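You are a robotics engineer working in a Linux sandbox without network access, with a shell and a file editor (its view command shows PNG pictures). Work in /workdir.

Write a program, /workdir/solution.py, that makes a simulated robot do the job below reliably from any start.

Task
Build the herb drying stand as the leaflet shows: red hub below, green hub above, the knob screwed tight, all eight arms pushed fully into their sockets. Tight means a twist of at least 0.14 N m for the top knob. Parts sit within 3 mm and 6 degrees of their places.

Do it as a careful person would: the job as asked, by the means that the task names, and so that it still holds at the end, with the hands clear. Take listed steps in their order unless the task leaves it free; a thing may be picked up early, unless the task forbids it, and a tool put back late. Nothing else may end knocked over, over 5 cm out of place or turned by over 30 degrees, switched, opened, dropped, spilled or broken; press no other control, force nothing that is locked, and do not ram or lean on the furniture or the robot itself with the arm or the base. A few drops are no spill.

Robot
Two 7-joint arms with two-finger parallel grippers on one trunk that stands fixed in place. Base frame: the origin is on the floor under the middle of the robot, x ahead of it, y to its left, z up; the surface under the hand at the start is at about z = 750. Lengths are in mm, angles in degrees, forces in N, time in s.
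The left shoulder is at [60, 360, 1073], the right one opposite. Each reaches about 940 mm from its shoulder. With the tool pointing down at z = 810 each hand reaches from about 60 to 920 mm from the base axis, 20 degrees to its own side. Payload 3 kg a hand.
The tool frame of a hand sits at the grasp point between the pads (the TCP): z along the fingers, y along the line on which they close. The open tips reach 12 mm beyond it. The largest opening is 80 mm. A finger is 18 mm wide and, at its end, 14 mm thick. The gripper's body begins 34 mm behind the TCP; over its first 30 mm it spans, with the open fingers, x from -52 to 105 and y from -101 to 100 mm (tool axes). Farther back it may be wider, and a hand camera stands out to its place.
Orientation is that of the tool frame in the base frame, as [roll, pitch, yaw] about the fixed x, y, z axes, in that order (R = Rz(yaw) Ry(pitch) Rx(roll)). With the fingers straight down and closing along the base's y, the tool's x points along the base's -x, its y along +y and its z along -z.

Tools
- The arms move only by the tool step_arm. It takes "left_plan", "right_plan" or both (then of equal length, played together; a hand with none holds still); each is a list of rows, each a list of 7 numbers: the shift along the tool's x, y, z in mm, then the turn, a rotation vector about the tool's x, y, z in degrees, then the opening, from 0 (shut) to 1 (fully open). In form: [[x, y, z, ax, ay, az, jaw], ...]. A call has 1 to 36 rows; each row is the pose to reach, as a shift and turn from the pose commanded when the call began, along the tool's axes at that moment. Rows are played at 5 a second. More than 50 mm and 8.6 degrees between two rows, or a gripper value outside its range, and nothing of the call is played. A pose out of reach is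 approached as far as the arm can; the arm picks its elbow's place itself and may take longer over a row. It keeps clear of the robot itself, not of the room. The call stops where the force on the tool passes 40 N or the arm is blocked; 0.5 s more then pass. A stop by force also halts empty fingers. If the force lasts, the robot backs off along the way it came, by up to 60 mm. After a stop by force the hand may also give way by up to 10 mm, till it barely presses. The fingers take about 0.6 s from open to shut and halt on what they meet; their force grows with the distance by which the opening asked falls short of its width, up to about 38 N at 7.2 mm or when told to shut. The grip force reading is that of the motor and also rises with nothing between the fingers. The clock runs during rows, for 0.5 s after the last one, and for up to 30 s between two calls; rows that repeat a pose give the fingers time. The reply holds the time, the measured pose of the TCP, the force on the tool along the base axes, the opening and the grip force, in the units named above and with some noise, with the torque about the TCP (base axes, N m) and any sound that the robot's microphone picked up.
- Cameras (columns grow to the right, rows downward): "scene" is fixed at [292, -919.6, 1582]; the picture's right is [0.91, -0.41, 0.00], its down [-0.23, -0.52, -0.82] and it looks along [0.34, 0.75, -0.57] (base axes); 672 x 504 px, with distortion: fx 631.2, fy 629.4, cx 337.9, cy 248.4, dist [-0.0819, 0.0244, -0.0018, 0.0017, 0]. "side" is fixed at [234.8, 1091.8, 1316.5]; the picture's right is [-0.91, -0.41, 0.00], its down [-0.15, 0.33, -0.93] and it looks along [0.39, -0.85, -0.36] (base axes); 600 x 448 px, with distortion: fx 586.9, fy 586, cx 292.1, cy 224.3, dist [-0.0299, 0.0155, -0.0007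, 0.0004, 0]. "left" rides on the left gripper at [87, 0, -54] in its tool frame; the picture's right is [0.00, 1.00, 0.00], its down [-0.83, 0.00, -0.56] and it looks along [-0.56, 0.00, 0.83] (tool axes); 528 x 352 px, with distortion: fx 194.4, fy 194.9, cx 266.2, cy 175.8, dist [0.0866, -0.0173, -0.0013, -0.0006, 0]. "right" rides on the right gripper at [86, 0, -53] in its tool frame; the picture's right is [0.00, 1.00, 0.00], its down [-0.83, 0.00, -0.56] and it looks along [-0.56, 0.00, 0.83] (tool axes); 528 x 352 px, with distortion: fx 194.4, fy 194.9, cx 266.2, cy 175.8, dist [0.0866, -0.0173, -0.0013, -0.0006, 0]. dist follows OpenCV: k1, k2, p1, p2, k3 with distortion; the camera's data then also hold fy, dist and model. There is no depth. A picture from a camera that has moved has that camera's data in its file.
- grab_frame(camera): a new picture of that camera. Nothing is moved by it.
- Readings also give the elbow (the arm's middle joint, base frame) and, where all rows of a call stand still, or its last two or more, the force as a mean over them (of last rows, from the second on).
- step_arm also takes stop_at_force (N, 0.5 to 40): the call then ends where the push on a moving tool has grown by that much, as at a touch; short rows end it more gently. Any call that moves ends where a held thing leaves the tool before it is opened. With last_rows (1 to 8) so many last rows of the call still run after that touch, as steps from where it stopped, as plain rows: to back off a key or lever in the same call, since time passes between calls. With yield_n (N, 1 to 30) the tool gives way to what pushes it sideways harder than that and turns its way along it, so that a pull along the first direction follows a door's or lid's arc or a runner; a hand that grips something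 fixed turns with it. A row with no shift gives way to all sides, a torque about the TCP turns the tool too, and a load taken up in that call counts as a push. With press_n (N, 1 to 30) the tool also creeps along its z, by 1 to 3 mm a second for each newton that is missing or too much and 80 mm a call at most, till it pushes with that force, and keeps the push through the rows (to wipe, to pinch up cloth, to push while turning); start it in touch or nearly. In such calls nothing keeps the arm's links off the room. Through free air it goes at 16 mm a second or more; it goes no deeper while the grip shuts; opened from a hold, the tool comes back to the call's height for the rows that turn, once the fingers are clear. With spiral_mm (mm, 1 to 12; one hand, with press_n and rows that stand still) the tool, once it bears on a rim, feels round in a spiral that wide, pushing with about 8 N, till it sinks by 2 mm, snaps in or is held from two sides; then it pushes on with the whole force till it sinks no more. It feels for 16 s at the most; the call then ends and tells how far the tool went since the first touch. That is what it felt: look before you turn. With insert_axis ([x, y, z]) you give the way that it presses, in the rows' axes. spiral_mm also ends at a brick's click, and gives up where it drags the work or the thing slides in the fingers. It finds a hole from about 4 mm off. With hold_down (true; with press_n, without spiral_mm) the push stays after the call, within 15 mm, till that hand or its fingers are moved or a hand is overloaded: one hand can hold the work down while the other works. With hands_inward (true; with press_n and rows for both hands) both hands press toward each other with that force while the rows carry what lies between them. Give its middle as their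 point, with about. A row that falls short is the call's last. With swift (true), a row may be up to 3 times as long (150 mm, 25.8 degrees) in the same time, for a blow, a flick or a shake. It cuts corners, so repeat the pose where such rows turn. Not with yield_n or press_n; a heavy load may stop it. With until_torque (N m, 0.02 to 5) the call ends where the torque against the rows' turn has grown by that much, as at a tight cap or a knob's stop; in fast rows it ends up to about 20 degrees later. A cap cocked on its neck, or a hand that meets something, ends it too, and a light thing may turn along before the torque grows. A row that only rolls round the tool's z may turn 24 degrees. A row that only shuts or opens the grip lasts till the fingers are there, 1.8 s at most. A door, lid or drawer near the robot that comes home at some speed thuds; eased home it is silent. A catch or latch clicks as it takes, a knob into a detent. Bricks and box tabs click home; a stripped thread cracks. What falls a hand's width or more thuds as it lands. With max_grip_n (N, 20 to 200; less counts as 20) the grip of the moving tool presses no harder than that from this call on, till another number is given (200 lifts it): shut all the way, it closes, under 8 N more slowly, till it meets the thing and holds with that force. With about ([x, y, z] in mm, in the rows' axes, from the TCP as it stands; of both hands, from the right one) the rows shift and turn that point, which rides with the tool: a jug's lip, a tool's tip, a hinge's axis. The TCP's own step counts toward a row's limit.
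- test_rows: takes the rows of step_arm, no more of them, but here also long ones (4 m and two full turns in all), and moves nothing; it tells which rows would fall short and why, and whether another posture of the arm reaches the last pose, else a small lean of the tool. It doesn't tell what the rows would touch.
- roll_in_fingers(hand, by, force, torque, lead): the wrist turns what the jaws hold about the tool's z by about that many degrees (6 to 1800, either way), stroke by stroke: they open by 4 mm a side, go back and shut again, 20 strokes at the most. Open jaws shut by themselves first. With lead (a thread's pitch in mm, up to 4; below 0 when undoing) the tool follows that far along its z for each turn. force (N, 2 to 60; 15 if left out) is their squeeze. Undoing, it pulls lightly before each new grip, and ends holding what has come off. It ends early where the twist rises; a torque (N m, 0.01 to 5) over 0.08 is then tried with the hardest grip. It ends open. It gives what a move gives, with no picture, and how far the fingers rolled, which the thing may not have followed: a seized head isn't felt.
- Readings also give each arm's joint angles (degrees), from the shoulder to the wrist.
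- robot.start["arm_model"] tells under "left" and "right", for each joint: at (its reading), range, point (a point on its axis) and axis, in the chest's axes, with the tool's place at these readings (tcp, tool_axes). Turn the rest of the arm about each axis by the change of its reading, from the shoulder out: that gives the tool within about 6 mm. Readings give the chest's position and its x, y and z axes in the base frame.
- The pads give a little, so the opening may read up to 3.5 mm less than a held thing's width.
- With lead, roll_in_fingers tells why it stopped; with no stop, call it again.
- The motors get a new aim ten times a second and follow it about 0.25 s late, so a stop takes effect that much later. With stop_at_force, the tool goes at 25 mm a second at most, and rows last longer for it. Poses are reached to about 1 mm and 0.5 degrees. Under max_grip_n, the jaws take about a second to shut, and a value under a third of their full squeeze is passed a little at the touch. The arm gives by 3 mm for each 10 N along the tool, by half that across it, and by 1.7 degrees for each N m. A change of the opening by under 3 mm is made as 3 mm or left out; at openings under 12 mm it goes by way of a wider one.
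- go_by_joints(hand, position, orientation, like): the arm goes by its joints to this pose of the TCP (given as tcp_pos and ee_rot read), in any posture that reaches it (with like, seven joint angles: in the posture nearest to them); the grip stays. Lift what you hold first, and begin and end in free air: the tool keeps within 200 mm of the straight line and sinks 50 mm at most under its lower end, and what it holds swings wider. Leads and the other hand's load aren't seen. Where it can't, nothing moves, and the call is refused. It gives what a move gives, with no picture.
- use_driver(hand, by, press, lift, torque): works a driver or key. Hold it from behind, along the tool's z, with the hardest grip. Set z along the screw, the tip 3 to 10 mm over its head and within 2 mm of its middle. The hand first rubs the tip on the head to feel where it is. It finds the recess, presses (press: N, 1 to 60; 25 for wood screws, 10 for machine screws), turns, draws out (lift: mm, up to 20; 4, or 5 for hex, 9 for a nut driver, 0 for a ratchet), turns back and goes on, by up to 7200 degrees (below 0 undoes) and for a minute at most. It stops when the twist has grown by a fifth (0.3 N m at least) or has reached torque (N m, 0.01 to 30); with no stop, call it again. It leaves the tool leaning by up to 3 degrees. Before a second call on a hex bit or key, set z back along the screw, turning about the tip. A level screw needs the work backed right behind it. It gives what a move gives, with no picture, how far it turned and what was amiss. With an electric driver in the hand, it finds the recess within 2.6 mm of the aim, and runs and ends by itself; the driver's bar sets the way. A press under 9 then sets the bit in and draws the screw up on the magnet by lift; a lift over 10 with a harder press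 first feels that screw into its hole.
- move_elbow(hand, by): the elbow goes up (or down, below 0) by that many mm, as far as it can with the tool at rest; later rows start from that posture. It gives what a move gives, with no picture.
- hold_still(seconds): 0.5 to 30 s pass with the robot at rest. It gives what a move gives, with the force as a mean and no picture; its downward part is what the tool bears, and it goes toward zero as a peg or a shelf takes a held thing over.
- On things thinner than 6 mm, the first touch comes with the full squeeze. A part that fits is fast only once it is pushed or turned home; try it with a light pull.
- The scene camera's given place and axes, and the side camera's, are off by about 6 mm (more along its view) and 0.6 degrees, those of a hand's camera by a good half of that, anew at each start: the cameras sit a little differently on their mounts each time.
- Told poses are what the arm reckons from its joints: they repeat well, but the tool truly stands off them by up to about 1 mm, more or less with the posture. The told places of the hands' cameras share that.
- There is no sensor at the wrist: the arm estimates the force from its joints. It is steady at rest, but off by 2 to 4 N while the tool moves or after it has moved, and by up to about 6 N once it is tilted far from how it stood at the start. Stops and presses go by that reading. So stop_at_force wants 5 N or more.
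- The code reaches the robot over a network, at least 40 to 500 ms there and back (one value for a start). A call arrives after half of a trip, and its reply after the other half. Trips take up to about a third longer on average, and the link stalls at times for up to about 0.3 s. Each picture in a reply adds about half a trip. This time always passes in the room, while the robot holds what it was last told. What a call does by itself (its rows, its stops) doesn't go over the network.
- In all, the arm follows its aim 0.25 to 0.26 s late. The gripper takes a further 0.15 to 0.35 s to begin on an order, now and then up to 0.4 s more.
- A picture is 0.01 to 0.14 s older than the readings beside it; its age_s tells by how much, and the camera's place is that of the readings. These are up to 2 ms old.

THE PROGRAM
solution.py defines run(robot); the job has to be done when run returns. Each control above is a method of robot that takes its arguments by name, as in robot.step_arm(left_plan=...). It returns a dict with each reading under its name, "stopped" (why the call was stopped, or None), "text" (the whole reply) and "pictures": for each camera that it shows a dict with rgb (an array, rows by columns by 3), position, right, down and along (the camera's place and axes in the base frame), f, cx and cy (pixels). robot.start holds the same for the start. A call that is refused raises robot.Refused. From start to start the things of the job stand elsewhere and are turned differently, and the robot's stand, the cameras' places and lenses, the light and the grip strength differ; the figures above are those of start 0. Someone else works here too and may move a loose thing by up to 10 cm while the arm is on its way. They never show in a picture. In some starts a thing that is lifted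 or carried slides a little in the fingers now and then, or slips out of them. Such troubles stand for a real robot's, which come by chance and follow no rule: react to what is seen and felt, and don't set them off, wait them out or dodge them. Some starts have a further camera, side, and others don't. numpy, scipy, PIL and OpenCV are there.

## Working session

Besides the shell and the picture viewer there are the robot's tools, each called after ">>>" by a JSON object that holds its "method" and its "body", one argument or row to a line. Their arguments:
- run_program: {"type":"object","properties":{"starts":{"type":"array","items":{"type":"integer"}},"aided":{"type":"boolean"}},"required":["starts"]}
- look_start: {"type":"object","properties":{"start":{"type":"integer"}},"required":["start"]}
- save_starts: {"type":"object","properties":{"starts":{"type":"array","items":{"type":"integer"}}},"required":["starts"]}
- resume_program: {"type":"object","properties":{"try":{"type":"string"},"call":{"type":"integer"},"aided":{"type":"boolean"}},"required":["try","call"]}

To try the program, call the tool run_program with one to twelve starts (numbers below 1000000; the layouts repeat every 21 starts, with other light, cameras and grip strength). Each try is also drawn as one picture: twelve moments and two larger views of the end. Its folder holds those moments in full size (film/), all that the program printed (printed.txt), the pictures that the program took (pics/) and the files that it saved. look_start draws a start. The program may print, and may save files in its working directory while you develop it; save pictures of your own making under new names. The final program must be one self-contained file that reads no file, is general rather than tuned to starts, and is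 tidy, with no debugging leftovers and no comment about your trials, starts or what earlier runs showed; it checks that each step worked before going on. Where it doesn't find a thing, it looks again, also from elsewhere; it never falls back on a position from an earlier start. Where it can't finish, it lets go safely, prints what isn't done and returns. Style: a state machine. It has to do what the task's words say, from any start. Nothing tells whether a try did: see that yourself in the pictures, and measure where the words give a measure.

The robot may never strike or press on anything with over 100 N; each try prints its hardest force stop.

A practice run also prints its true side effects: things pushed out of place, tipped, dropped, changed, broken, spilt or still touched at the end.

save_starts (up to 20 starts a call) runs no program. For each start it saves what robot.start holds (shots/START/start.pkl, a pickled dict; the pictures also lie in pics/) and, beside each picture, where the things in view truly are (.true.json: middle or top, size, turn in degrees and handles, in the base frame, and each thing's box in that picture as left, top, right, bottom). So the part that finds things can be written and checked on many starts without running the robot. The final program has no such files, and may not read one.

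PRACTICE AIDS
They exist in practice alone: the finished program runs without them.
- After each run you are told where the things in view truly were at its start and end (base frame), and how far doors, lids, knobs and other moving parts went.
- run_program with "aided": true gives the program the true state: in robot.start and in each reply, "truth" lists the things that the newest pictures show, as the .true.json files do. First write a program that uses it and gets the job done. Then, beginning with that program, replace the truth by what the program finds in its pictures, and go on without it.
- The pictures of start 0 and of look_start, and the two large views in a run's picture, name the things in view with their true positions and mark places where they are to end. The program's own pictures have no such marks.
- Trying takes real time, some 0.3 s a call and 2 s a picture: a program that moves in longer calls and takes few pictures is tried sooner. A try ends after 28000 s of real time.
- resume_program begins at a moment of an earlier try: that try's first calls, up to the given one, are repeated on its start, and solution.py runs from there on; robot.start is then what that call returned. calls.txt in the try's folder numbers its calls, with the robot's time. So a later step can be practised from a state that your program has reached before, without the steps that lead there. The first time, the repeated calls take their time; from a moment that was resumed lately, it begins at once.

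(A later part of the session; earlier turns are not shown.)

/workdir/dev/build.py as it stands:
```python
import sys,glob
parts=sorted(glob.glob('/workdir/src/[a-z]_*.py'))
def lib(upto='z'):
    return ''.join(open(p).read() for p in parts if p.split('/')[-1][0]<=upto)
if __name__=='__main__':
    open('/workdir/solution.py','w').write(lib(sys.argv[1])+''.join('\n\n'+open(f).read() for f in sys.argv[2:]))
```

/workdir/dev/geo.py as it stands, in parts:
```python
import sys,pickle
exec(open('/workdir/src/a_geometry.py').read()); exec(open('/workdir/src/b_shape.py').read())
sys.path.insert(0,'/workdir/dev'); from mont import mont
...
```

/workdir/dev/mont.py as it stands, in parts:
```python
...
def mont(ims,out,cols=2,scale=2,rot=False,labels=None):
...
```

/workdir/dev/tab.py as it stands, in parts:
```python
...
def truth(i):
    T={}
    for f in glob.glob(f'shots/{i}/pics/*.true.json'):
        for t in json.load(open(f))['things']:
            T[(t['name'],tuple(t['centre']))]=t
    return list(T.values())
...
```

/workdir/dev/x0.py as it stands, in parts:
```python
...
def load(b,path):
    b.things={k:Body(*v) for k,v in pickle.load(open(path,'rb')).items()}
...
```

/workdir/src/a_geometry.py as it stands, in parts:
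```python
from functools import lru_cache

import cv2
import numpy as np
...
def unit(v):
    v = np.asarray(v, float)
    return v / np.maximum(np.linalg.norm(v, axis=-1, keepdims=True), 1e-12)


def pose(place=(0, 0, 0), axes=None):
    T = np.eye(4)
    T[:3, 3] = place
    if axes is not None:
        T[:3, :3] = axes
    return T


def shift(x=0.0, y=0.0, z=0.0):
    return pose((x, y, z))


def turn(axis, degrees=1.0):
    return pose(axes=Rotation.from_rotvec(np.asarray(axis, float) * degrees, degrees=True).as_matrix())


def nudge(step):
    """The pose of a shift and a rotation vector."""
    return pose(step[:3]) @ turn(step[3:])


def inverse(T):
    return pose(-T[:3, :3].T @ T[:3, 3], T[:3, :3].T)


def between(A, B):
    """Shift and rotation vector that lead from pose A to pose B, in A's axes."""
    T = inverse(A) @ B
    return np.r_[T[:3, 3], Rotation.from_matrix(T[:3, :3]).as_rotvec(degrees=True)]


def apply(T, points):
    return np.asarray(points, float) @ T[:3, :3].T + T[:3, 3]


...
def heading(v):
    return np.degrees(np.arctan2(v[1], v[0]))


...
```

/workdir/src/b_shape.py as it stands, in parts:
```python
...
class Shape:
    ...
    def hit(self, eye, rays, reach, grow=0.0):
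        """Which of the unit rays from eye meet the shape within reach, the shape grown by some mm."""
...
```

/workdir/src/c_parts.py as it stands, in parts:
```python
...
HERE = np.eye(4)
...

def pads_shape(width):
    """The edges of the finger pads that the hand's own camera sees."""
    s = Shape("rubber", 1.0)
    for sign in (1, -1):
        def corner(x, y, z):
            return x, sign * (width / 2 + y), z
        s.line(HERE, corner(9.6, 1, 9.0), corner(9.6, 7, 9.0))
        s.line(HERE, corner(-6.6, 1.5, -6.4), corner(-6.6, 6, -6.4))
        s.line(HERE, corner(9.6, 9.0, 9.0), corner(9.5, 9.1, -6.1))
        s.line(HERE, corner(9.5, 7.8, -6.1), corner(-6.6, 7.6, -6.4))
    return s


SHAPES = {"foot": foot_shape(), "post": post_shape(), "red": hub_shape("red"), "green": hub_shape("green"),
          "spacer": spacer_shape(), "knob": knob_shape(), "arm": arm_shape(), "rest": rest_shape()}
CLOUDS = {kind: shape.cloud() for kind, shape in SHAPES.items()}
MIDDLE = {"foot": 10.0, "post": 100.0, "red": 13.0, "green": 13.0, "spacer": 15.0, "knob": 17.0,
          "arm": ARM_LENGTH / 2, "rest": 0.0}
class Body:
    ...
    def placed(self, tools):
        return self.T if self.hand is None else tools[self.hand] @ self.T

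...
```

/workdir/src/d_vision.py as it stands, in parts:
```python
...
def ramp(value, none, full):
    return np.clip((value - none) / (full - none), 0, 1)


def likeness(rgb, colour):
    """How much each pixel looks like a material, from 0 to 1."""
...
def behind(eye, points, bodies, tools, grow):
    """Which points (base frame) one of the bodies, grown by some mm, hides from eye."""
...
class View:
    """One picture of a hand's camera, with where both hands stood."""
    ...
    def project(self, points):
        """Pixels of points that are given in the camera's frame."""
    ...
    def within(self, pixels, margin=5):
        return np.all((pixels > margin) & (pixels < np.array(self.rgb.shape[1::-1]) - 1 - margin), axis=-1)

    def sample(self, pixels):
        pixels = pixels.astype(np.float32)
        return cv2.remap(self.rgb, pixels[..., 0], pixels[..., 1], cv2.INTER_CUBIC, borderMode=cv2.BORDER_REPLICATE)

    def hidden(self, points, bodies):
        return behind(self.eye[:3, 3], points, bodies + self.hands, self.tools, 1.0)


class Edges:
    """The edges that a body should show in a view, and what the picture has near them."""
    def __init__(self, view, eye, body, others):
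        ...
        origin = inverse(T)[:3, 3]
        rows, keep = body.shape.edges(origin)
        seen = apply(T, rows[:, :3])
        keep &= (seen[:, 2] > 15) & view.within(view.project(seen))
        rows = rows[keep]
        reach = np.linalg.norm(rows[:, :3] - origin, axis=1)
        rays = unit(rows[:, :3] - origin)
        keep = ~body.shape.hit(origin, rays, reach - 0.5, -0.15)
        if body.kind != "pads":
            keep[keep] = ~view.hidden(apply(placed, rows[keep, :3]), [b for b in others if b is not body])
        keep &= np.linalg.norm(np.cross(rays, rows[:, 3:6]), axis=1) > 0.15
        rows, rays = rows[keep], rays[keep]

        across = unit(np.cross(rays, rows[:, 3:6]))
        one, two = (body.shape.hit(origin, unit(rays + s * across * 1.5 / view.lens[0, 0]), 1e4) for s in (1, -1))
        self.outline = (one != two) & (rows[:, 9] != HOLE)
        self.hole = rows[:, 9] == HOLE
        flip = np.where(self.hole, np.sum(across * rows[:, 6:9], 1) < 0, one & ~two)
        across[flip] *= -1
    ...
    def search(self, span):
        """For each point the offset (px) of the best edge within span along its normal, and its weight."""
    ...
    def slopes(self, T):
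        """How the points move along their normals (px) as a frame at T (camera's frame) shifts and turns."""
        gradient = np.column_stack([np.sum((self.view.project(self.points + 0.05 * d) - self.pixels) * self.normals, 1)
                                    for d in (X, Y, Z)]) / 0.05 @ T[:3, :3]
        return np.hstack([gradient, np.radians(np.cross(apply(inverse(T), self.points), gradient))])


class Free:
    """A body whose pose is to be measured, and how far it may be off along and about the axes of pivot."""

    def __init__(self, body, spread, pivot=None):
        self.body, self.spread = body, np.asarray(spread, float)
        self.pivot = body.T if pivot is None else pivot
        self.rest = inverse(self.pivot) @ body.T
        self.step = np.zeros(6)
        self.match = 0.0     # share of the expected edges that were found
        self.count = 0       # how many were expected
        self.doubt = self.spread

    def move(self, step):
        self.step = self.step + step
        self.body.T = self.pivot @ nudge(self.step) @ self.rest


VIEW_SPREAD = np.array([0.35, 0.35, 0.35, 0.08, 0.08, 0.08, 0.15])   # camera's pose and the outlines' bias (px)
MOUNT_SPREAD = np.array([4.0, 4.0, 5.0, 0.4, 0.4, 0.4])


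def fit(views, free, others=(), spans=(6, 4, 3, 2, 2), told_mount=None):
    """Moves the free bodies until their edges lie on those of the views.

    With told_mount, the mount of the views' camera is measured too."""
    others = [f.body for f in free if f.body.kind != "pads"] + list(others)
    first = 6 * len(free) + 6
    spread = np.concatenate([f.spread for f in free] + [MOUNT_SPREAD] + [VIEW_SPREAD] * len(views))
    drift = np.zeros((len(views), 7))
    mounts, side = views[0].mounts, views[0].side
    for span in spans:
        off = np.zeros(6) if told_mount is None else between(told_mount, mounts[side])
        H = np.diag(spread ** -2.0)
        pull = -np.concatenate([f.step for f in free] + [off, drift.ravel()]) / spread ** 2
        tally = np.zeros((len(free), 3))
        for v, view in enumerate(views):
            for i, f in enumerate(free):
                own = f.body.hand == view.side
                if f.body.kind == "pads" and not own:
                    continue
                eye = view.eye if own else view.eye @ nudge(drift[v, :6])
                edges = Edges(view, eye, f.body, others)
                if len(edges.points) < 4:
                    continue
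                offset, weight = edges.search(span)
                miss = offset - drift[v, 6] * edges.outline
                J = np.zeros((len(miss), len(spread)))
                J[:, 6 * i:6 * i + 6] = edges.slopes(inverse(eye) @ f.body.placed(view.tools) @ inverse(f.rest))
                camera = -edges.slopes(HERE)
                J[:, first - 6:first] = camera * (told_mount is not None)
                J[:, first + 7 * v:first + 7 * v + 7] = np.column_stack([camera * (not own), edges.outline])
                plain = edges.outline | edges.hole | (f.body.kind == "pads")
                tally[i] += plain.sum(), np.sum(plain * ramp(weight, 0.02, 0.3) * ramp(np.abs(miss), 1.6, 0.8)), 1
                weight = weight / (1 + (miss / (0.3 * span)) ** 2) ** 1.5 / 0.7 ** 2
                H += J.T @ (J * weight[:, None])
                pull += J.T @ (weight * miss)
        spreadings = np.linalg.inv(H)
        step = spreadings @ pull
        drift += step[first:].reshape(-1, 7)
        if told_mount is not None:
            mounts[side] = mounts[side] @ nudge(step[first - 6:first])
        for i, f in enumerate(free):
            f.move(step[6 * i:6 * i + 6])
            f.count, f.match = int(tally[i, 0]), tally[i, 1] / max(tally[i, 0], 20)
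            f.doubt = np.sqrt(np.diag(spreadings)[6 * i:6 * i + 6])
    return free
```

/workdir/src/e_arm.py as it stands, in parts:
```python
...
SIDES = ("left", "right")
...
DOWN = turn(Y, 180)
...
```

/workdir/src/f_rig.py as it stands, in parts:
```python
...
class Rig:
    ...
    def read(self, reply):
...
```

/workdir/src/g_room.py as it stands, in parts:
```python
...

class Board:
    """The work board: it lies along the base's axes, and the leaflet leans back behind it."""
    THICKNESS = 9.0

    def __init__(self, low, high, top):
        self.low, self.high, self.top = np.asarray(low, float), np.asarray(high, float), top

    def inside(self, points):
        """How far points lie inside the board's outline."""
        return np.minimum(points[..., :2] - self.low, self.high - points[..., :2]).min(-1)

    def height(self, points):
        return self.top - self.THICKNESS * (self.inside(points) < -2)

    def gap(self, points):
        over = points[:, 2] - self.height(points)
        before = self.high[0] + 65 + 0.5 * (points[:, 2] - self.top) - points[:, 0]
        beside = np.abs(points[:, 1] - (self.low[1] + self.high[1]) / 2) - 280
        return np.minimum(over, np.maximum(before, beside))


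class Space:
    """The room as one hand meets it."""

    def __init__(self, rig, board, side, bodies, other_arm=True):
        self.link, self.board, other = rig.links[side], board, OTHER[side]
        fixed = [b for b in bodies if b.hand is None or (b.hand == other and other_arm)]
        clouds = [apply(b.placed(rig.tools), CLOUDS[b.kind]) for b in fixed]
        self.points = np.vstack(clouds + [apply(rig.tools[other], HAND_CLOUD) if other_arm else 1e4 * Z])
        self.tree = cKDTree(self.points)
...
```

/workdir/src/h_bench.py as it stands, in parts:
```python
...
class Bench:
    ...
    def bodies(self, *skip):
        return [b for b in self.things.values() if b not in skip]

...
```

View /tmp/a.png

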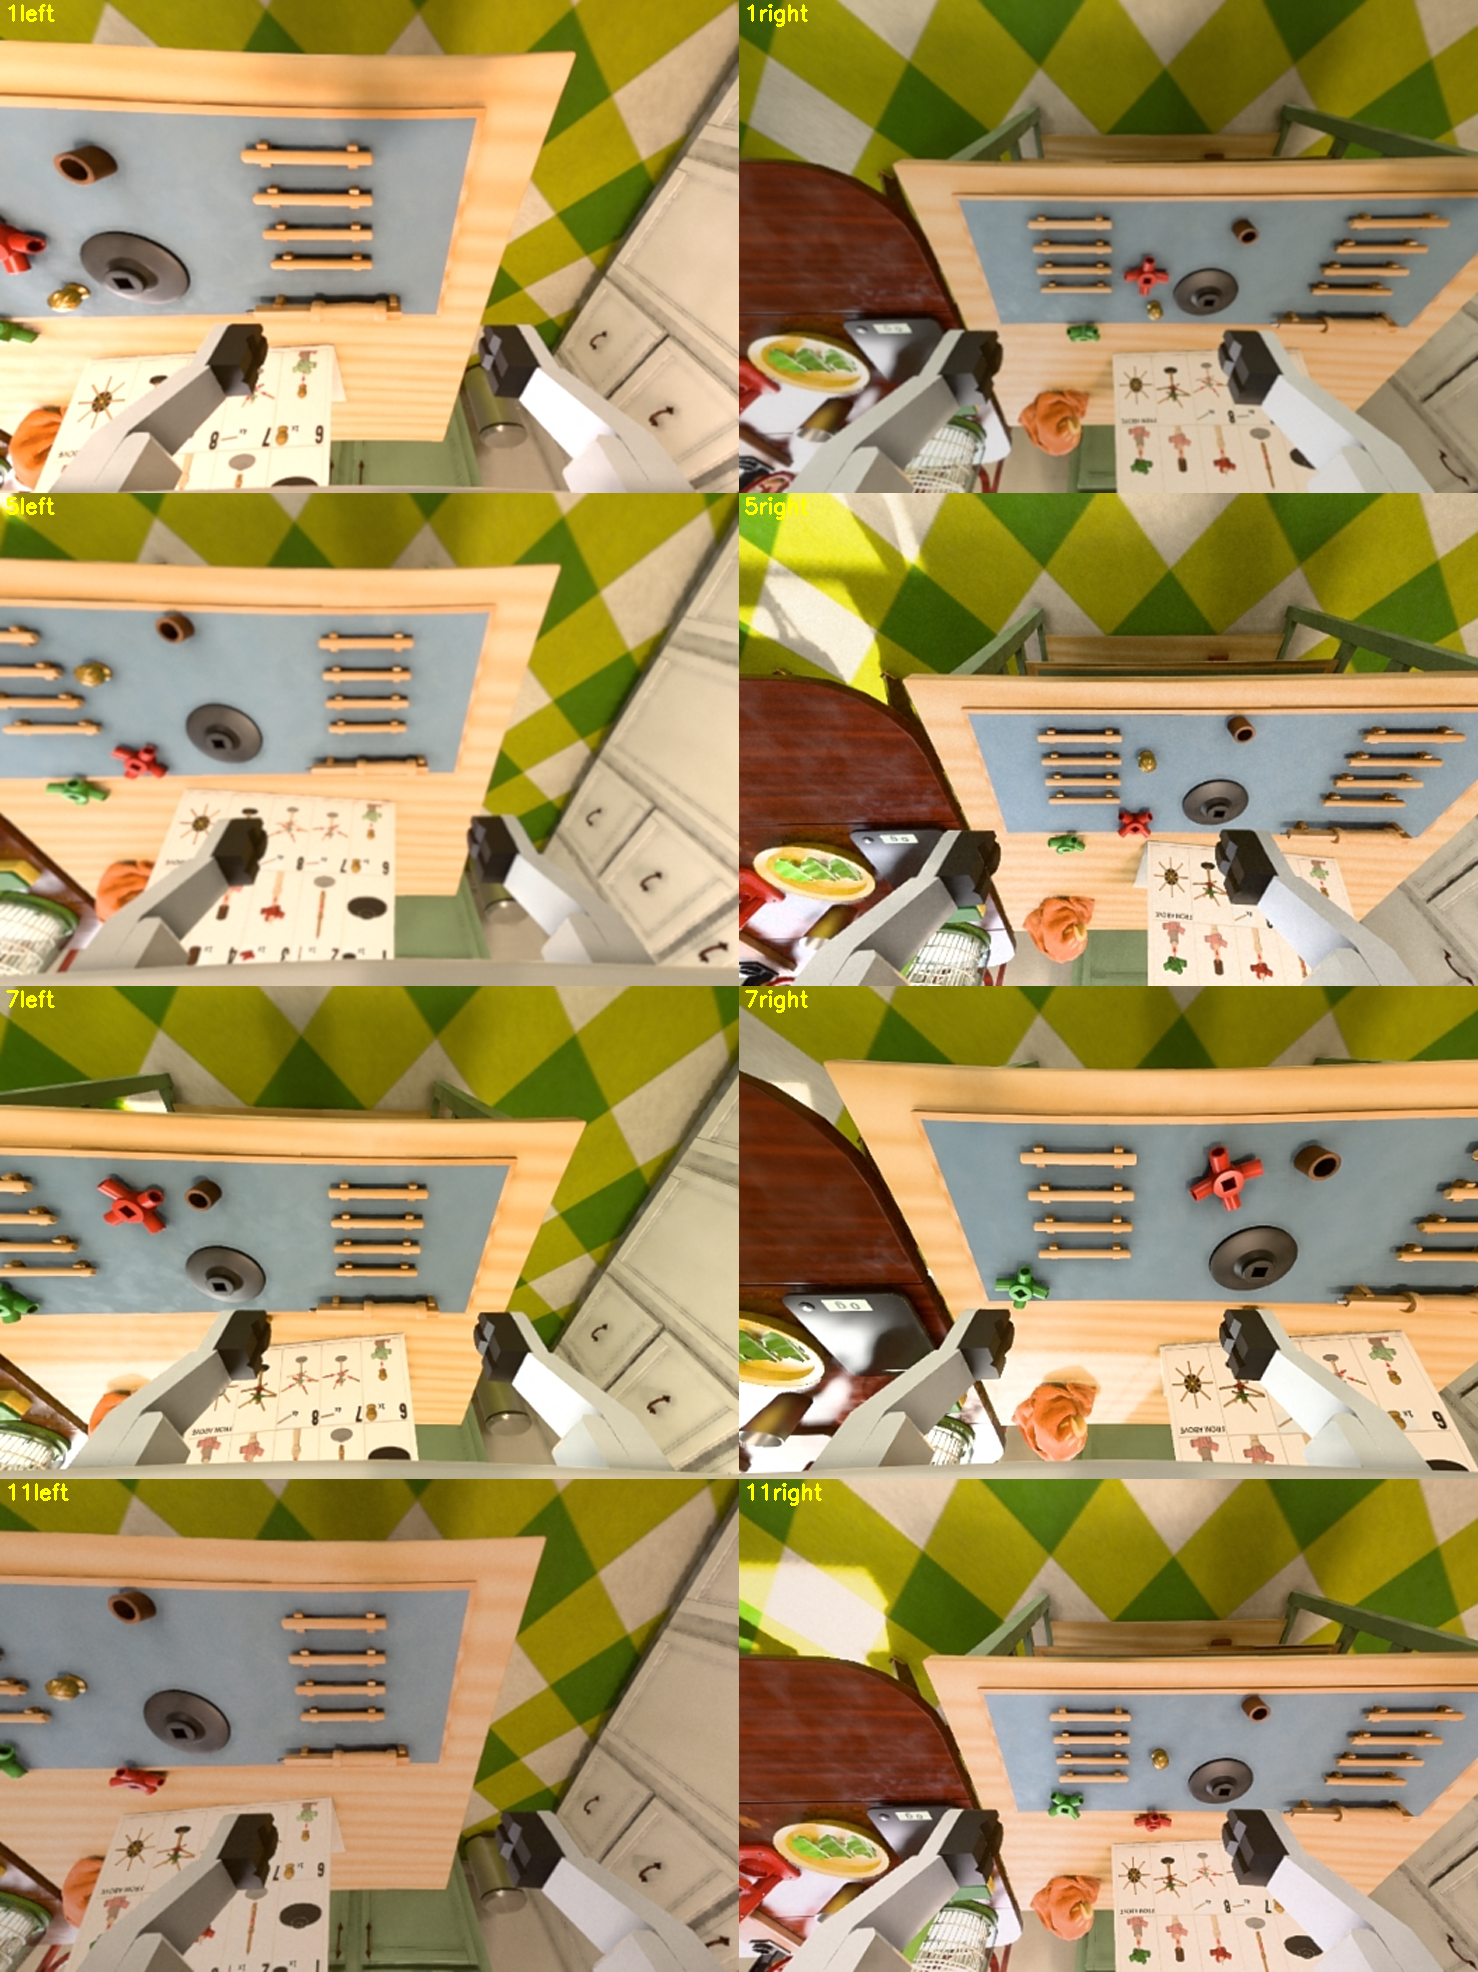

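```bash
cd /workdir; python3 - <<'E'
import re
p='src/g_room.py'; s=open(p).read()
a=s.index('class Board:'); b=s.index('class Space:')
s=s[:a]+'''class Board:
    """The work board: the pose of its top's middle and its half sizes. The leaflet leans back behind it."""
    THICKNESS, RIM = 9.0, 10.0

    def __init__(self, T, half):
        self.T, self.half, self.top = T, np.asarray(half, float), T[2, 3]

    def inside(self, points):
        """How far points lie inside the board's outline."""
        return (self.half - np.abs(apply(inverse(self.T), points)[..., :2])).min(-1)

    def height(self, points):
        return self.top - self.THICKNESS * (self.inside(points) < -2)

    def gap(self, points):
        x, y, z = apply(inverse(self.T), points).T
        before = self.half[0] + 65 + 0.5 * z - x + np.clip(np.abs(y) - 280, 0, 60)
        return np.minimum(points[:, 2] - self.height(points), before)


'''+s[b:]
open(p,'w').write(s)

p='src/d_vision.py'; s=open(p).read()
a=s.index('class Free:'); b=s.index('VIEW_SPREAD =')
s=s[:a]+'''class Free:
    """Bodies whose common pose is to be measured, and how far it may be off along and about the axes of pivot."""

    def __init__(self, bodies, spread, pivot=None):
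        self.bodies, self.spread = bodies, np.asarray(spread, float)
        self.pivot = bodies[0].T @ shift(z=MIDDLE[bodies[0].kind]) if pivot is None else pivot
        self.rests = [inverse(self.pivot) @ body.T for body in bodies]
        self.step = np.zeros(6)
        self.tally = np.zeros((1, 2))   # for each view, how many edge points were expected and how many found
        self.doubt = self.spread

    def place(self, step):
        self.step = step
        for body, rest in zip(self.bodies, self.rests):
            body.T = self.pivot @ nudge(step) @ rest

    def match(self, views=slice(None)):
        """The share of the expected edges that were found."""
        expected, found = self.tally[views].sum(0)
        return found / max(expected, 20)


'''+s[b:]
a=s.index('def fit(')
s=s[:a]+'''def fit(views, free, others=(), spans=(6, 4, 3, 2, 2), told_mount=None):
    """Moves the free bodies until their edges lie on those of the views.

    With told_mount, the mount of the views' camera is measured too."""
    moving = [body for f in free for body in f.bodies]
    others = moving + [body for body in others if body not in moving]
    first = 6 * len(free) + 6
    spread = np.concatenate([f.spread for f in free] + [MOUNT_SPREAD] + [VIEW_SPREAD] * len(views))
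    drift = np.zeros((len(views), 7))
    mounts, side = views[0].mounts, views[0].side
    for span in spans:
        off = np.zeros(6) if told_mount is None else between(told_mount, mounts[side])
        H = np.diag(spread ** -2.0)
        pull = -np.concatenate([f.step for f in free] + [off, drift.ravel()]) / spread ** 2
        for i, f in enumerate(free):
            f.tally = np.zeros((len(views), 2))
            for (v, view), (body, rest) in product(enumerate(views), zip(f.bodies, f.rests)):
                own = body.hand == view.side
                eye = view.eye if own else view.eye @ nudge(drift[v, :6])
                edges = Edges(view, eye, body, others)
                if len(edges.points) < 4:
                    continue
                offset, weight = edges.search(span)
                miss = offset - drift[v, 6] * edges.outline
                J = np.zeros((len(miss), len(spread)))
                J[:, 6 * i:6 * i + 6] = edges.slopes(inverse(eye) @ body.placed(view.tools) @ inverse(rest))
                camera = -edges.slopes(HERE)
                J[:, first - 6:first] = camera * (told_mount is not None)
                J[:, first + 7 * v:first + 7 * v + 7] = np.column_stack([camera * (not own), edges.outline])
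                plain = edges.outline | edges.hole
                f.tally[v] += plain.sum(), np.sum(plain * ramp(weight, 0.02, 0.3) * ramp(np.abs(miss), 1.6, 0.8))
                weight = weight / (1 + (miss / (0.3 * span)) ** 2) ** 1.5 / 0.7 ** 2
                H += J.T @ (J * weight[:, None])
                pull += J.T @ (weight * miss)
        variances = np.linalg.inv(H)
        step = variances @ pull
        drift += step[first:].reshape(-1, 7)
        if told_mount is not None:
            mounts[side] = mounts[side] @ nudge(step[first - 6:first])
        for i, f in enumerate(free):
            f.place(f.step + step[6 * i:6 * i + 6])
            f.doubt = np.sqrt(np.diag(variances)[6 * i:6 * i + 6])


def measure(views, free, others=(), tries=6, enough=0.85):
    """Fits from the believed pose, and from others near it as long as the match is poor; gives the best match."""
    dice = np.random.default_rng(tries)
    begin, best = free.step, None
    for k in range(tries):
        free.place(begin + dice.normal(size=6) * free.spread * 0.7 * (k > 0))
        fit(views, [free], others)
        if best is None or free.match() > best[0] + 0.01:
            best = free.match(), free.step, free.tally, free.doubt
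        if best[0] > enough:
            break
    free.place(best[1])
    free.tally, free.doubt = best[2:]
    return best[0]
'''
s=s.replace('''        if body.kind != "pads":
            keep[keep] = ~view.hidden(apply(placed, rows[keep, :3]), [b for b in others if b is not body])
''','''        keep[keep] = ~view.hidden(apply(placed, rows[keep, :3]), [b for b in others if b is not body])
''')
open(p,'w').write(s)
p='src/c_parts.py'; s=open(p).read()
a=s.index('def pads_shape'); b=s.index('SHAPES =')
s=s[:a]+s[b:]
open(p,'w').write(s)
p='src/a_geometry.py'; s=open(p).read()
s=s.replace('from functools import lru_cache\n','from functools import lru_cache\nfrom itertools import product\n')
open(p,'w').write(s)
E
mv src/h_bench.py src/i_bench.py
cat > src/h_find.py <<'E'


# ----------------------------------------------------------------------------
# Finding things: the board by its mat, the parts by their colour and outline
# ----------------------------------------------------------------------------

TABLE_HEIGHT = 750.0
CELL = 2.0
LYING = turn(Y, -90)   # the axis level, x up
YAW_PERIOD = {"red": 90, "green": 90, "arm": 180}
RISE = {"foot": 6.0, "post": 20.0, "arm": 12.0}   # the height over the board at which a kind is looked for


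class TopView:
    """A view laid out on a level plane around the pose T, as if seen from above."""

    def __init__(self, view, T, half, known=()):
        self.eye, self.T = view.eye[:3, 3], T
        u, v = np.meshgrid(*[np.arange(-h, h, CELL) for h in half], indexing="ij")
        self.points = apply(T, np.stack([u, v, 0 * u], -1))
        points = self.points.reshape(-1, 3)
        seen = apply(inverse(view.eye), points)
        pixels = view.project(seen)
        shown = (seen[:, 2] > 0.4 * np.linalg.norm(seen, axis=1)) & view.within(pixels, 2)
        beyond = points[shown] + 40 * unit(points[shown] - self.eye)
        shown[shown] = ~behind(self.eye, beyond, view.hands + list(known), view.tools, 2.0)
        self.shown = shown.reshape(u.shape)
        self.rgb = view.sample(pixels.reshape(*u.shape, 2))

    def share(self, colour):
        return (likeness(self.rgb, colour) * self.shown).astype(np.float32)

    def response(self, share, kind, T):
        """How well the colour shares fit the outline that a thing at T would show, with its middle over each cell."""
        reach = np.linalg.norm(CLOUDS[kind] - MIDDLE[kind] * Z, axis=1).max() + 25
        u, v = np.meshgrid(*[CELL * np.arange(-(reach // CELL), reach // CELL + 1)] * 2, indexing="ij")
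        centre = pose((*apply(T, MIDDLE[kind] * Z)[:2], self.T[2, 3]), self.T[:3, :3])
        points = apply(inverse(T) @ centre, np.stack([u, v, 0 * u], -1).reshape(-1, 3))
        eye = apply(inverse(T), self.eye)
        inner = SHAPES[kind].hit(eye, unit(points - eye), 1e4).reshape(u.shape).astype(np.uint8)
        outer = cv2.dilate(inner, np.ones((9, 9))) - cv2.dilate(inner, np.ones((3, 3)))
        return cv2.filter2D(share, -1, inner / max(inner.sum(), 1) - outer / max(outer.sum(), 1), borderType=cv2.BORDER_CONSTANT)


def find_board(views):
    """The board whose mat the views show, or None."""
    tops = [TopView(view, shift(750, 0, TABLE_HEIGHT + Board.THICKNESS), (400, 850)) for view in views]
    mat = sum(top.share("mat") for top in tops) / np.maximum(sum(top.shown * 1 for top in tops), 1) > 0.45
    mat = cv2.morphologyEx(mat.astype(np.uint8), cv2.MORPH_OPEN, np.ones((9, 9)))
    count, labels, stats, _ = cv2.connectedComponentsWithStats(mat)
    if count < 2 or stats[1:, cv2.CC_STAT_AREA].max() * CELL ** 2 < 5e4:
        return None
    points = tops[0].points[labels == 1 + stats[1:, cv2.CC_STAT_AREA].argmax()]
    boxes = [(turn(Z, yaw), np.percentile(apply(turn(Z, -yaw), points[::7]), (0.5, 99.5), axis=0)) for yaw in np.arange(-30, 30, 0.5)]
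    T, (low, high) = min(boxes, key=lambda box: np.prod(np.diff(box[1], axis=0)[0, :2]))
    return Board(T @ pose((low + high) / 2), (high - low)[:2] / 2 * 1.01 + Board.RIM)


def postures_at_rest(kind):
    """The ways in which a thing may lie on level ground, with its middle over the origin."""
    def lying(tilt, height):
        return shift(z=height) @ tilt @ shift(z=-MIDDLE[kind])

    def yaws(T, period, step=10):
        return [turn(Z, yaw) @ T for yaw in np.arange(0, period, step)]

    if kind in ("red", "green"):
        return yaws(HERE, 90, 7.5) + yaws(lying(DOWN, 13), 90, 7.5)
    if kind == "spacer":
        return [HERE] + yaws(lying(LYING, 15), 180, 15)
    if kind == "knob":
        return [HERE] + yaws(lying(LYING, 14), 360, 20)
    if kind == "post":
        return yaws(lying(LYING, RISE[kind]), 360, 4)
    if kind == "arm":
        return yaws(lying(LYING, RISE[kind]), 180, 5)
    return [HERE]


def spot(view, board, kind, known, count=3):
    """The likeliest poses of a kind of thing in a view, as (score, pose), best first; known things are left aside."""
    top = TopView(view, board.T @ shift(z=RISE.get(kind, 14.0)), board.half + (85, 45), known)
    share = top.share(SHAPES[kind].colour)
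    lies = postures_at_rest(kind)
    under = pose((*top.eye[:2], board.top), board.T[:3, :3])
    rough = np.array([top.response(share, kind, under @ lie) for lie in lies])
    peaks, found = rough.max(0), []
    for _ in range(count):
        cell = np.unravel_index(peaks.argmax(), peaks.shape)
        if peaks[cell] < 0.12:
            break
        near = np.linalg.norm(top.points - top.points[cell], axis=-1) < 20
        ground = pose((*top.points[cell][:2], board.height(top.points[cell])), board.T[:3, :3])
        options = [ground @ lies[k] for k in np.argsort(-rough[:, near].max(1))[:6 if kind in ("post", "arm") else None]]
        if kind in ("red", "green") and abs(board.inside(top.points[cell]) + 10) < 22:
            options += [over_edge(board, T) for T in options]
        best = (-1.0, None)
        for T in options:
            response = np.where(near, top.response(share, kind, T), -1)
            place = top.points[np.unravel_index(response.argmax(), near.shape)]
            if response.max() > best[0]:
                best = float(response.max()), shift(*(place - apply(T, MIDDLE[kind] * Z))[:2]) @ T
        found.append(best)
        taken = cKDTree(apply(best[1], CLOUDS[kind])[:, :2]).query(top.points[..., :2], distance_upper_bound=16)[0] < 16
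        peaks[near | taken] = 0
    return sorted(found, key=lambda option: -option[0])


def over_edge(board, T):
    """A hub's pose, tilted as it would be with one side on the board's nearest edge and the other on the table."""
    middle = apply(T, MIDDLE["red"] * Z)
    local = apply(inverse(board.T), middle)[:2]
    k = np.argmin(board.half - np.abs(local))
    outward = board.T[:3, k] * np.sign(local[k])
    return pose((*middle[:2], board.top + 9)) @ turn(np.cross(Z, outward), 19) @ pose(-middle) @ T
E
cat > dev/t3.py <<'E'
import sys,pickle,time
sys.path.insert(0,'/workdir/dev')
from build import lib
exec(lib('i')); from mont import mont
from tab import truth
np.set_printoptions(precision=1,suppress=True,linewidth=200)
class R:
    def __init__(s,i): s.start=pickle.load(open(f'/workdir/shots/{i}/start.pkl','rb'))
NAMES={'foot':'stand foot','post':'post','red':'red','green':'green','spacer':'spacer','knob':'knob','arm':'drying arm'}
def start_views(i):
    rb=R(i); rig=Rig(rb)
    return rig,[View(rb.start['pictures'][s],s,dict(rig.tools),dict(rig.widths),rig.mounts) for s in SIDES]
if __name__=='__main__':
  ims=[]
  for i in range(24):
    rig,vs=start_views(i); t0=time.time(); b=find_board(vs); print(i,b.T[:3,3],heading(b.T[:3,0]).round(1),b.half,round(time.time()-t0,1))
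    if i in (1,7,11):
        for v in vs:
            t=TopView(v,shift(850,0,759),(400,850)); ims.append((t.rgb.clip(0,255)*t.shown[...,None]).astype(np.uint8)[::-1,::-1].copy())
  mont(ims,'/tmp/a.png',2,1.1)
E
python3 dev/t3.py
```

```text
0 [741.6  50.8 759. ] 0.5 [149. 418.] 1.8
1 [730.1 -52.2 759. ] 0.5 [146.2 420.4] 2.1
2 [734. -52. 759.] 0.0 [149.4 422.1] 1.7
3 [ 737.7 -103.7  759. ] -0.5 [147.8 417.3] 1.8
4 [742. -49. 759.] 0.0 [149.4 425.1] 1.4
5 [ 740. -156.  759.] 0.0 [149.4 418. ] 1.8
6 [734.   1. 759.] 0.0 [149.4 421.1] 1.5
7 [736.  48. 759.] 0.0 [147.4 416. ] 1.6
8 [740.3  46.2 759. ] 0.5 [151.  423.8] 2.0
9 [737.8 -49.9 759. ] -0.5 [151.6 420. ] 1.6
10 [740.6 -56.7 759. ] 0.5 [152.2 417.4] 1.6
11 [ 737. -149.  759.] 0.0 [150.4 423.1] 1.5
12 [739.7 -46.  759. ] 1.0 [152.4 425. ] 1.6
13 [737.1  -5.3 759. ] 0.5 [149.  418.3] 1.8
14 [730.5   0.3 759. ] 0.5 [146.  415.6] 1.7
15 [737.8 -98.1 759. ] -0.5 [148.5 419.5] 1.8
16 [ 735. -103.  759.] 0.0 [150.4 421.1] 1.4
17 [734.  -3. 759.] 0.0 [149.4 425.1] 1.6
18 [737.3 -48.1 759. ] 0.5 [148.5 421.1] 1.8
19 [739.5  47.9 759. ] -0.5 [152.4 424.1] 1.6
20 [735.   2. 759.] 0.0 [150.4 422.1] 1.6
21 [744.  49. 759.] 0.0 [151.4 421.1] 1.4
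22 [735.8 -54.5 759. ] 0.5 [149.9 422.9] 1.6
23 [737. -54. 759.] 0.0 [148.4 422.1] 1.8
```

View /tmp/a.png

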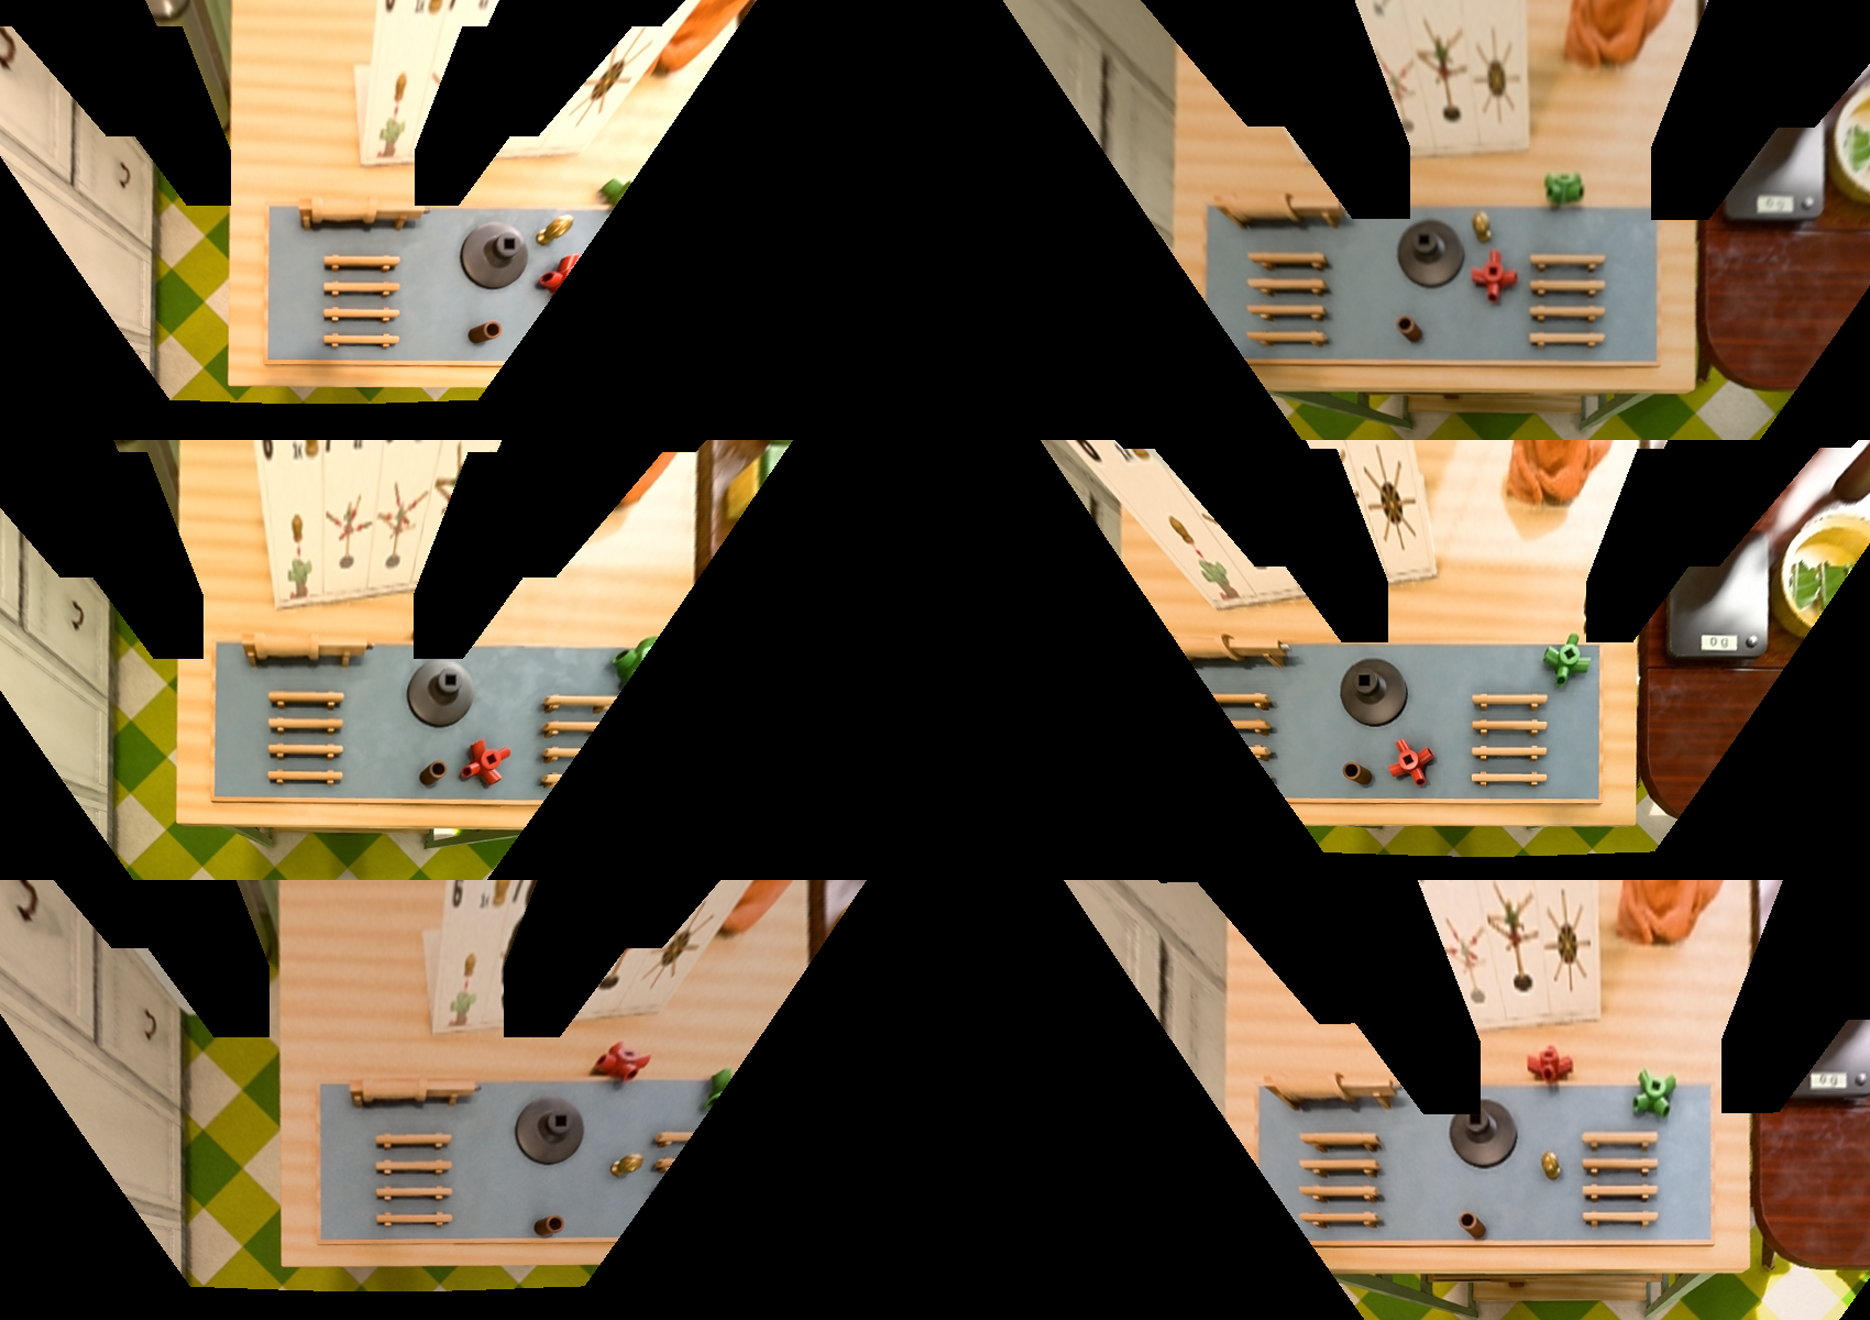

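```bash
cd /workdir; sed -i 's/before = self.half\[0\] + 65 + 0.5 \* z - x + np.clip(np.abs(y) - 280, 0, 60)/before = self.half[0] + 58 + 0.5 * z - x + np.clip(np.abs(y) - 280, 0, 100)/' src/g_room.py
cat > dev/t4.py <<'E'
from t3 import *
def err(i,kind,T):
    m=apply(T,MIDDLE[kind]*Z if kind!='post' else 110.5*Z)
    ts=[t for t in truth(i) if NAMES[kind] in t['name']]
    if not ts: return -1
    return min(np.linalg.norm(m[:2]-t['centre'][:2]) for t in ts)
for i in map(int,sys.argv[1:]):
    rig,vs=start_views(i); b=find_board(vs)
    for v in vs:
        out=[];t0=time.time()
        for kind in ('foot','red','green','spacer','knob','post','arm'):
            f=spot(v,b,kind,[],9 if kind=='arm' else 2)
            out.append(kind+' '+' '.join(f'{s:.2f}/{err(i,kind,T):.0f}' for s,T in f))
        print(i,v.side,' | '.join(out),round(time.time()-t0,1))
E
cd dev; (python3 t4.py 0 1 2 3 4 5 > /tmp/o1 & python3 t4.py 6 7 8 11 15 19 > /tmp/o2; wait); cat /tmp/o1 /tmp/o2
```

```text
0 left foot 0.33/-1 0.27/-1 | red 0.55/-1 0.49/-1 | green 0.76/-1 0.56/-1 | spacer 0.69/-1 0.58/-1 | knob 0.70/-1 0.68/-1 | post 0.47/-1 0.46/-1 | arm 0.83/-1 0.75/-1 0.74/-1 0.71/-1 0.70/-1 0.68/-1 0.54/-1 0.51/-1 0.40/-1 15.2
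0 right foot 0.68/-1 0.28/-1 | red 0.89/-1 0.44/-1 | green 0.79/-1 0.43/-1 | spacer 0.67/-1 0.27/-1 | knob 0.63/-1 0.55/-1 | post 0.48/-1 0.46/-1 | arm 0.89/-1 0.86/-1 0.86/-1 0.84/-1 0.67/-1 0.54/-1 0.54/-1 0.53/-1 0.52/-1 13.3
1 left foot 0.58/-1 0.28/-1 | red 0.40/-1 0.38/-1 | green 0.14/-1 0.13/-1 | spacer 0.71/-1 0.38/-1 | knob 0.71/-1 0.70/-1 | post 0.46/-1 0.43/-1 | arm 0.87/-1 0.83/-1 0.80/-1 0.80/-1 0.58/-1 0.53/-1 0.53/-1 0.52/-1 0.40/-1 14.1
1 right foot 0.50/-1 0.30/-1 | red 0.89/-1 0.39/-1 | green 0.64/-1 0.50/-1 | spacer 0.60/-1 0.39/-1 | knob 0.59/-1 0.45/-1 | post 0.47/-1 0.45/-1 | arm 0.85/-1 0.85/-1 0.80/-1 0.80/-1 0.79/-1 0.78/-1 0.75/-1 0.71/-1 0.52/-1 14.9
2 left foot 0.49/-1 0.27/-1 | red 0.90/-1 0.45/-1 | green 0.83/-1 0.38/-1 | spacer 0.70/-1 0.38/-1 | knob 0.78/-1 0.67/-1 | post 0.49/-1 0.46/-1 | arm 0.83/-1 0.83/-1 0.76/-1 0.72/-1 0.62/-1 0.58/-1 0.56/-1 0.55/-1 0.52/-1 14.3
2 right foot 0.90/-1 0.23/-1 | red 0.87/-1 0.46/-1 | green 0.86/-1 0.59/-1 | spacer 0.79/-1 0.32/-1 | knob 0.79/-1 0.60/-1 | post 0.37/-1 0.37/-1 | arm 0.89/-1 0.89/-1 0.87/-1 0.86/-1 0.55/-1 0.52/-1 0.52/-1 0.51/-1 0.44/-1 15.4
3 left foot 0.71/-1 0.21/-1 | red 0.89/-1 0.42/-1 | green 0.55/-1 0.55/-1 | spacer 0.69/-1 0.38/-1 | knob 0.73/-1 0.57/-1 | post 0.44/-1 0.41/-1 | arm 0.89/-1 0.89/-1 0.85/-1 0.84/-1 0.66/-1 0.54/-1 0.54/-1 0.54/-1 0.53/-1 15.3
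3 right foot 0.52/-1 0.25/-1 | red 0.88/-1 0.45/-1 | green 0.50/-1 0.49/-1 | spacer 0.63/-1 0.61/-1 | knob 0.73/-1 0.60/-1 | post 0.50/-1 0.48/-1 | arm 0.84/-1 0.77/-1 0.76/-1 0.75/-1 0.75/-1 0.75/-1 0.71/-1 0.65/-1 0.55/-1 16.5
4 left foot 0.61/-1 0.30/-1 | red 0.77/-1 0.46/-1 | green 0.79/-1 0.54/-1 | spacer 0.74/-1 0.21/-1 | knob 0.80/-1 0.68/-1 | post 0.59/-1 0.41/-1 | arm 0.92/-1 0.89/-1 0.88/-1 0.85/-1 0.61/-1 0.56/-1 0.55/-1 0.55/-1 0.54/-1 15.1
4 right foot 0.93/-1 0.25/-1 | red 0.88/-1 0.48/-1 | green 0.82/-1 0.48/-1 | spacer 0.75/-1 0.30/-1 | knob 0.75/-1 0.66/-1 | post 0.41/-1 0.39/-1 | arm 0.89/-1 0.89/-1 0.89/-1 0.87/-1 0.86/-1 0.73/-1 0.65/-1 0.60/-1 0.54/-1 15.1
5 left foot 0.76/-1 0.19/-1 | red 0.88/-1 0.40/-1 | green 0.62/-1 0.36/-1 | spacer 0.61/-1 0.28/-1 | knob 0.69/-1 0.57/-1 | post 0.49/-1 0.48/-1 | arm 0.87/-1 0.84/-1 0.81/-1 0.76/-1 0.71/-1 0.65/-1 0.64/-1 0.55/-1 0.49/-1 13.9
5 right foot 0.79/-1 0.19/-1 | red 0.88/-1 0.47/-1 | green 0.70/-1 0.34/-1 | spacer 0.57/-1 0.37/-1 | knob 0.69/-1 0.65/-1 | post 0.42/-1 0.41/-1 | arm 0.85/-1 0.85/-1 0.84/-1 0.84/-1 0.84/-1 0.84/-1 0.81/-1 0.61/-1 0.59/-1 14.8
6 left foot 0.78/-1 0.19/-1 | red 0.81/-1 0.51/-1 | green 0.27/-1 | spacer 0.79/-1 0.33/-1 | knob 0.59/-1 0.46/-1 | post 0.47/-1 0.44/-1 | arm 0.89/-1 0.88/-1 0.85/-1 0.84/-1 0.55/-1 0.54/-1 0.53/-1 0.52/-1 0.52/-1 13.6
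6 right foot 0.46/-1 0.35/-1 | red 0.86/-1 0.45/-1 | green 0.91/-1 0.56/-1 | spacer 0.75/-1 0.21/-1 | knob 0.86/-1 0.59/-1 | post 0.41/-1 0.41/-1 | arm 0.90/-1 0.90/-1 0.90/-1 0.85/-1 0.66/-1 0.64/-1 0.55/-1 0.42/-1 0.41/-1 14.8
7 left foot 0.51/-1 0.26/-1 | red 0.88/-1 | green 0.57/-1 0.47/-1 | spacer 0.65/-1 0.35/-1 | knob 0.73/-1 0.49/-1 | post 0.44/-1 0.42/-1 | arm 0.87/-1 0.87/-1 0.83/-1 0.75/-1 0.75/-1 0.56/-1 0.54/-1 0.52/-1 0.42/-1 13.2
7 right foot 0.52/-1 0.30/-1 | red 0.87/-1 0.40/-1 | green 0.92/-1 0.45/-1 | spacer 0.71/-1 0.38/-1 | knob 0.52/-1 0.52/-1 | post 0.42/-1 0.38/-1 | arm 0.88/-1 0.87/-1 0.85/-1 0.84/-1 0.61/-1 0.54/-1 0.52/-1 0.51/-1 0.40/-1 13.6
8 left foot 0.51/-1 0.27/-1 | red 0.92/-1 0.39/-1 | green 0.71/-1 0.53/-1 | spacer 0.74/-1 0.46/-1 | knob 0.76/-1 0.69/-1 | post 0.50/-1 0.46/-1 | arm 0.85/-1 0.83/-1 0.75/-1 0.72/-1 0.67/-1 0.65/-1 0.60/-1 0.60/-1 0.52/-1 15.6
8 right foot 0.73/-1 0.24/-1 | red 0.91/-1 0.50/-1 | green 0.76/-1 0.54/-1 | spacer 0.72/-1 0.26/-1 | knob 0.77/-1 0.50/-1 | post 0.46/-1 0.44/-1 | arm 0.86/-1 0.83/-1 0.83/-1 0.82/-1 0.80/-1 0.74/-1 0.64/-1 0.55/-1 0.54/-1 16.2
11 left foot 0.51/-1 0.27/-1 | red 0.78/-1 0.36/-1 | green 0.28/-1 0.18/-1 | spacer 0.70/-1 0.45/-1 | knob 0.72/-1 0.60/-1 | post 0.47/-1 0.46/-1 | arm 0.88/-1 0.86/-1 0.85/-1 0.83/-1 0.54/-1 0.53/-1 0.52/-1 0.52/-1 0.52/-1 14.1
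11 right foot 0.65/-1 0.27/-1 | red 0.83/-1 0.42/-1 | green 0.78/-1 0.49/-1 | spacer 0.57/-1 0.42/-1 | knob 0.67/-1 0.64/-1 | post 0.44/-1 0.44/-1 | arm 0.86/-1 0.85/-1 0.84/-1 0.84/-1 0.83/-1 0.82/-1 0.82/-1 0.80/-1 0.58/-1 17.0
15 left foot 0.35/-1 0.21/-1 | red 0.67/-1 0.44/-1 | green 0.51/-1 0.37/-1 | spacer 0.66/-1 0.44/-1 | knob 0.73/-1 0.52/-1 | post 0.44/-1 0.40/-1 | arm 0.88/-1 0.84/-1 0.82/-1 0.70/-1 0.68/-1 0.63/-1 0.62/-1 0.58/-1 0.53/-1 13.3
15 right foot 0.25/-1 0.23/-1 | red 0.87/-1 0.47/-1 | green 0.56/-1 0.43/-1 | spacer 0.64/-1 0.33/-1 | knob 0.77/-1 0.60/-1 | post 0.42/-1 0.42/-1 | arm 0.85/-1 0.80/-1 0.80/-1 0.79/-1 0.77/-1 0.75/-1 0.72/-1 0.57/-1 0.54/-1 16.0
19 left foot 0.89/-1 0.21/-1 | red 0.86/-1 0.42/-1 | green 0.55/-1 0.49/-1 | spacer 0.71/-1 0.43/-1 | knob 0.73/-1 0.46/-1 | post 0.41/-1 0.37/-1 | arm 0.90/-1 0.89/-1 0.89/-1 0.88/-1 0.53/-1 0.53/-1 0.51/-1 0.40/-1 0.40/-1 13.0
19 right foot 0.82/-1 0.20/-1 | red 0.84/-1 0.44/-1 | green 0.77/-1 0.56/-1 | spacer 0.61/-1 0.29/-1 | knob 0.67/-1 0.48/-1 | post 0.46/-1 0.39/-1 | arm 0.85/-1 0.84/-1 0.82/-1 0.80/-1 0.76/-1 0.71/-1 0.57/-1 0.56/-1 0.32/-1 14.3
```

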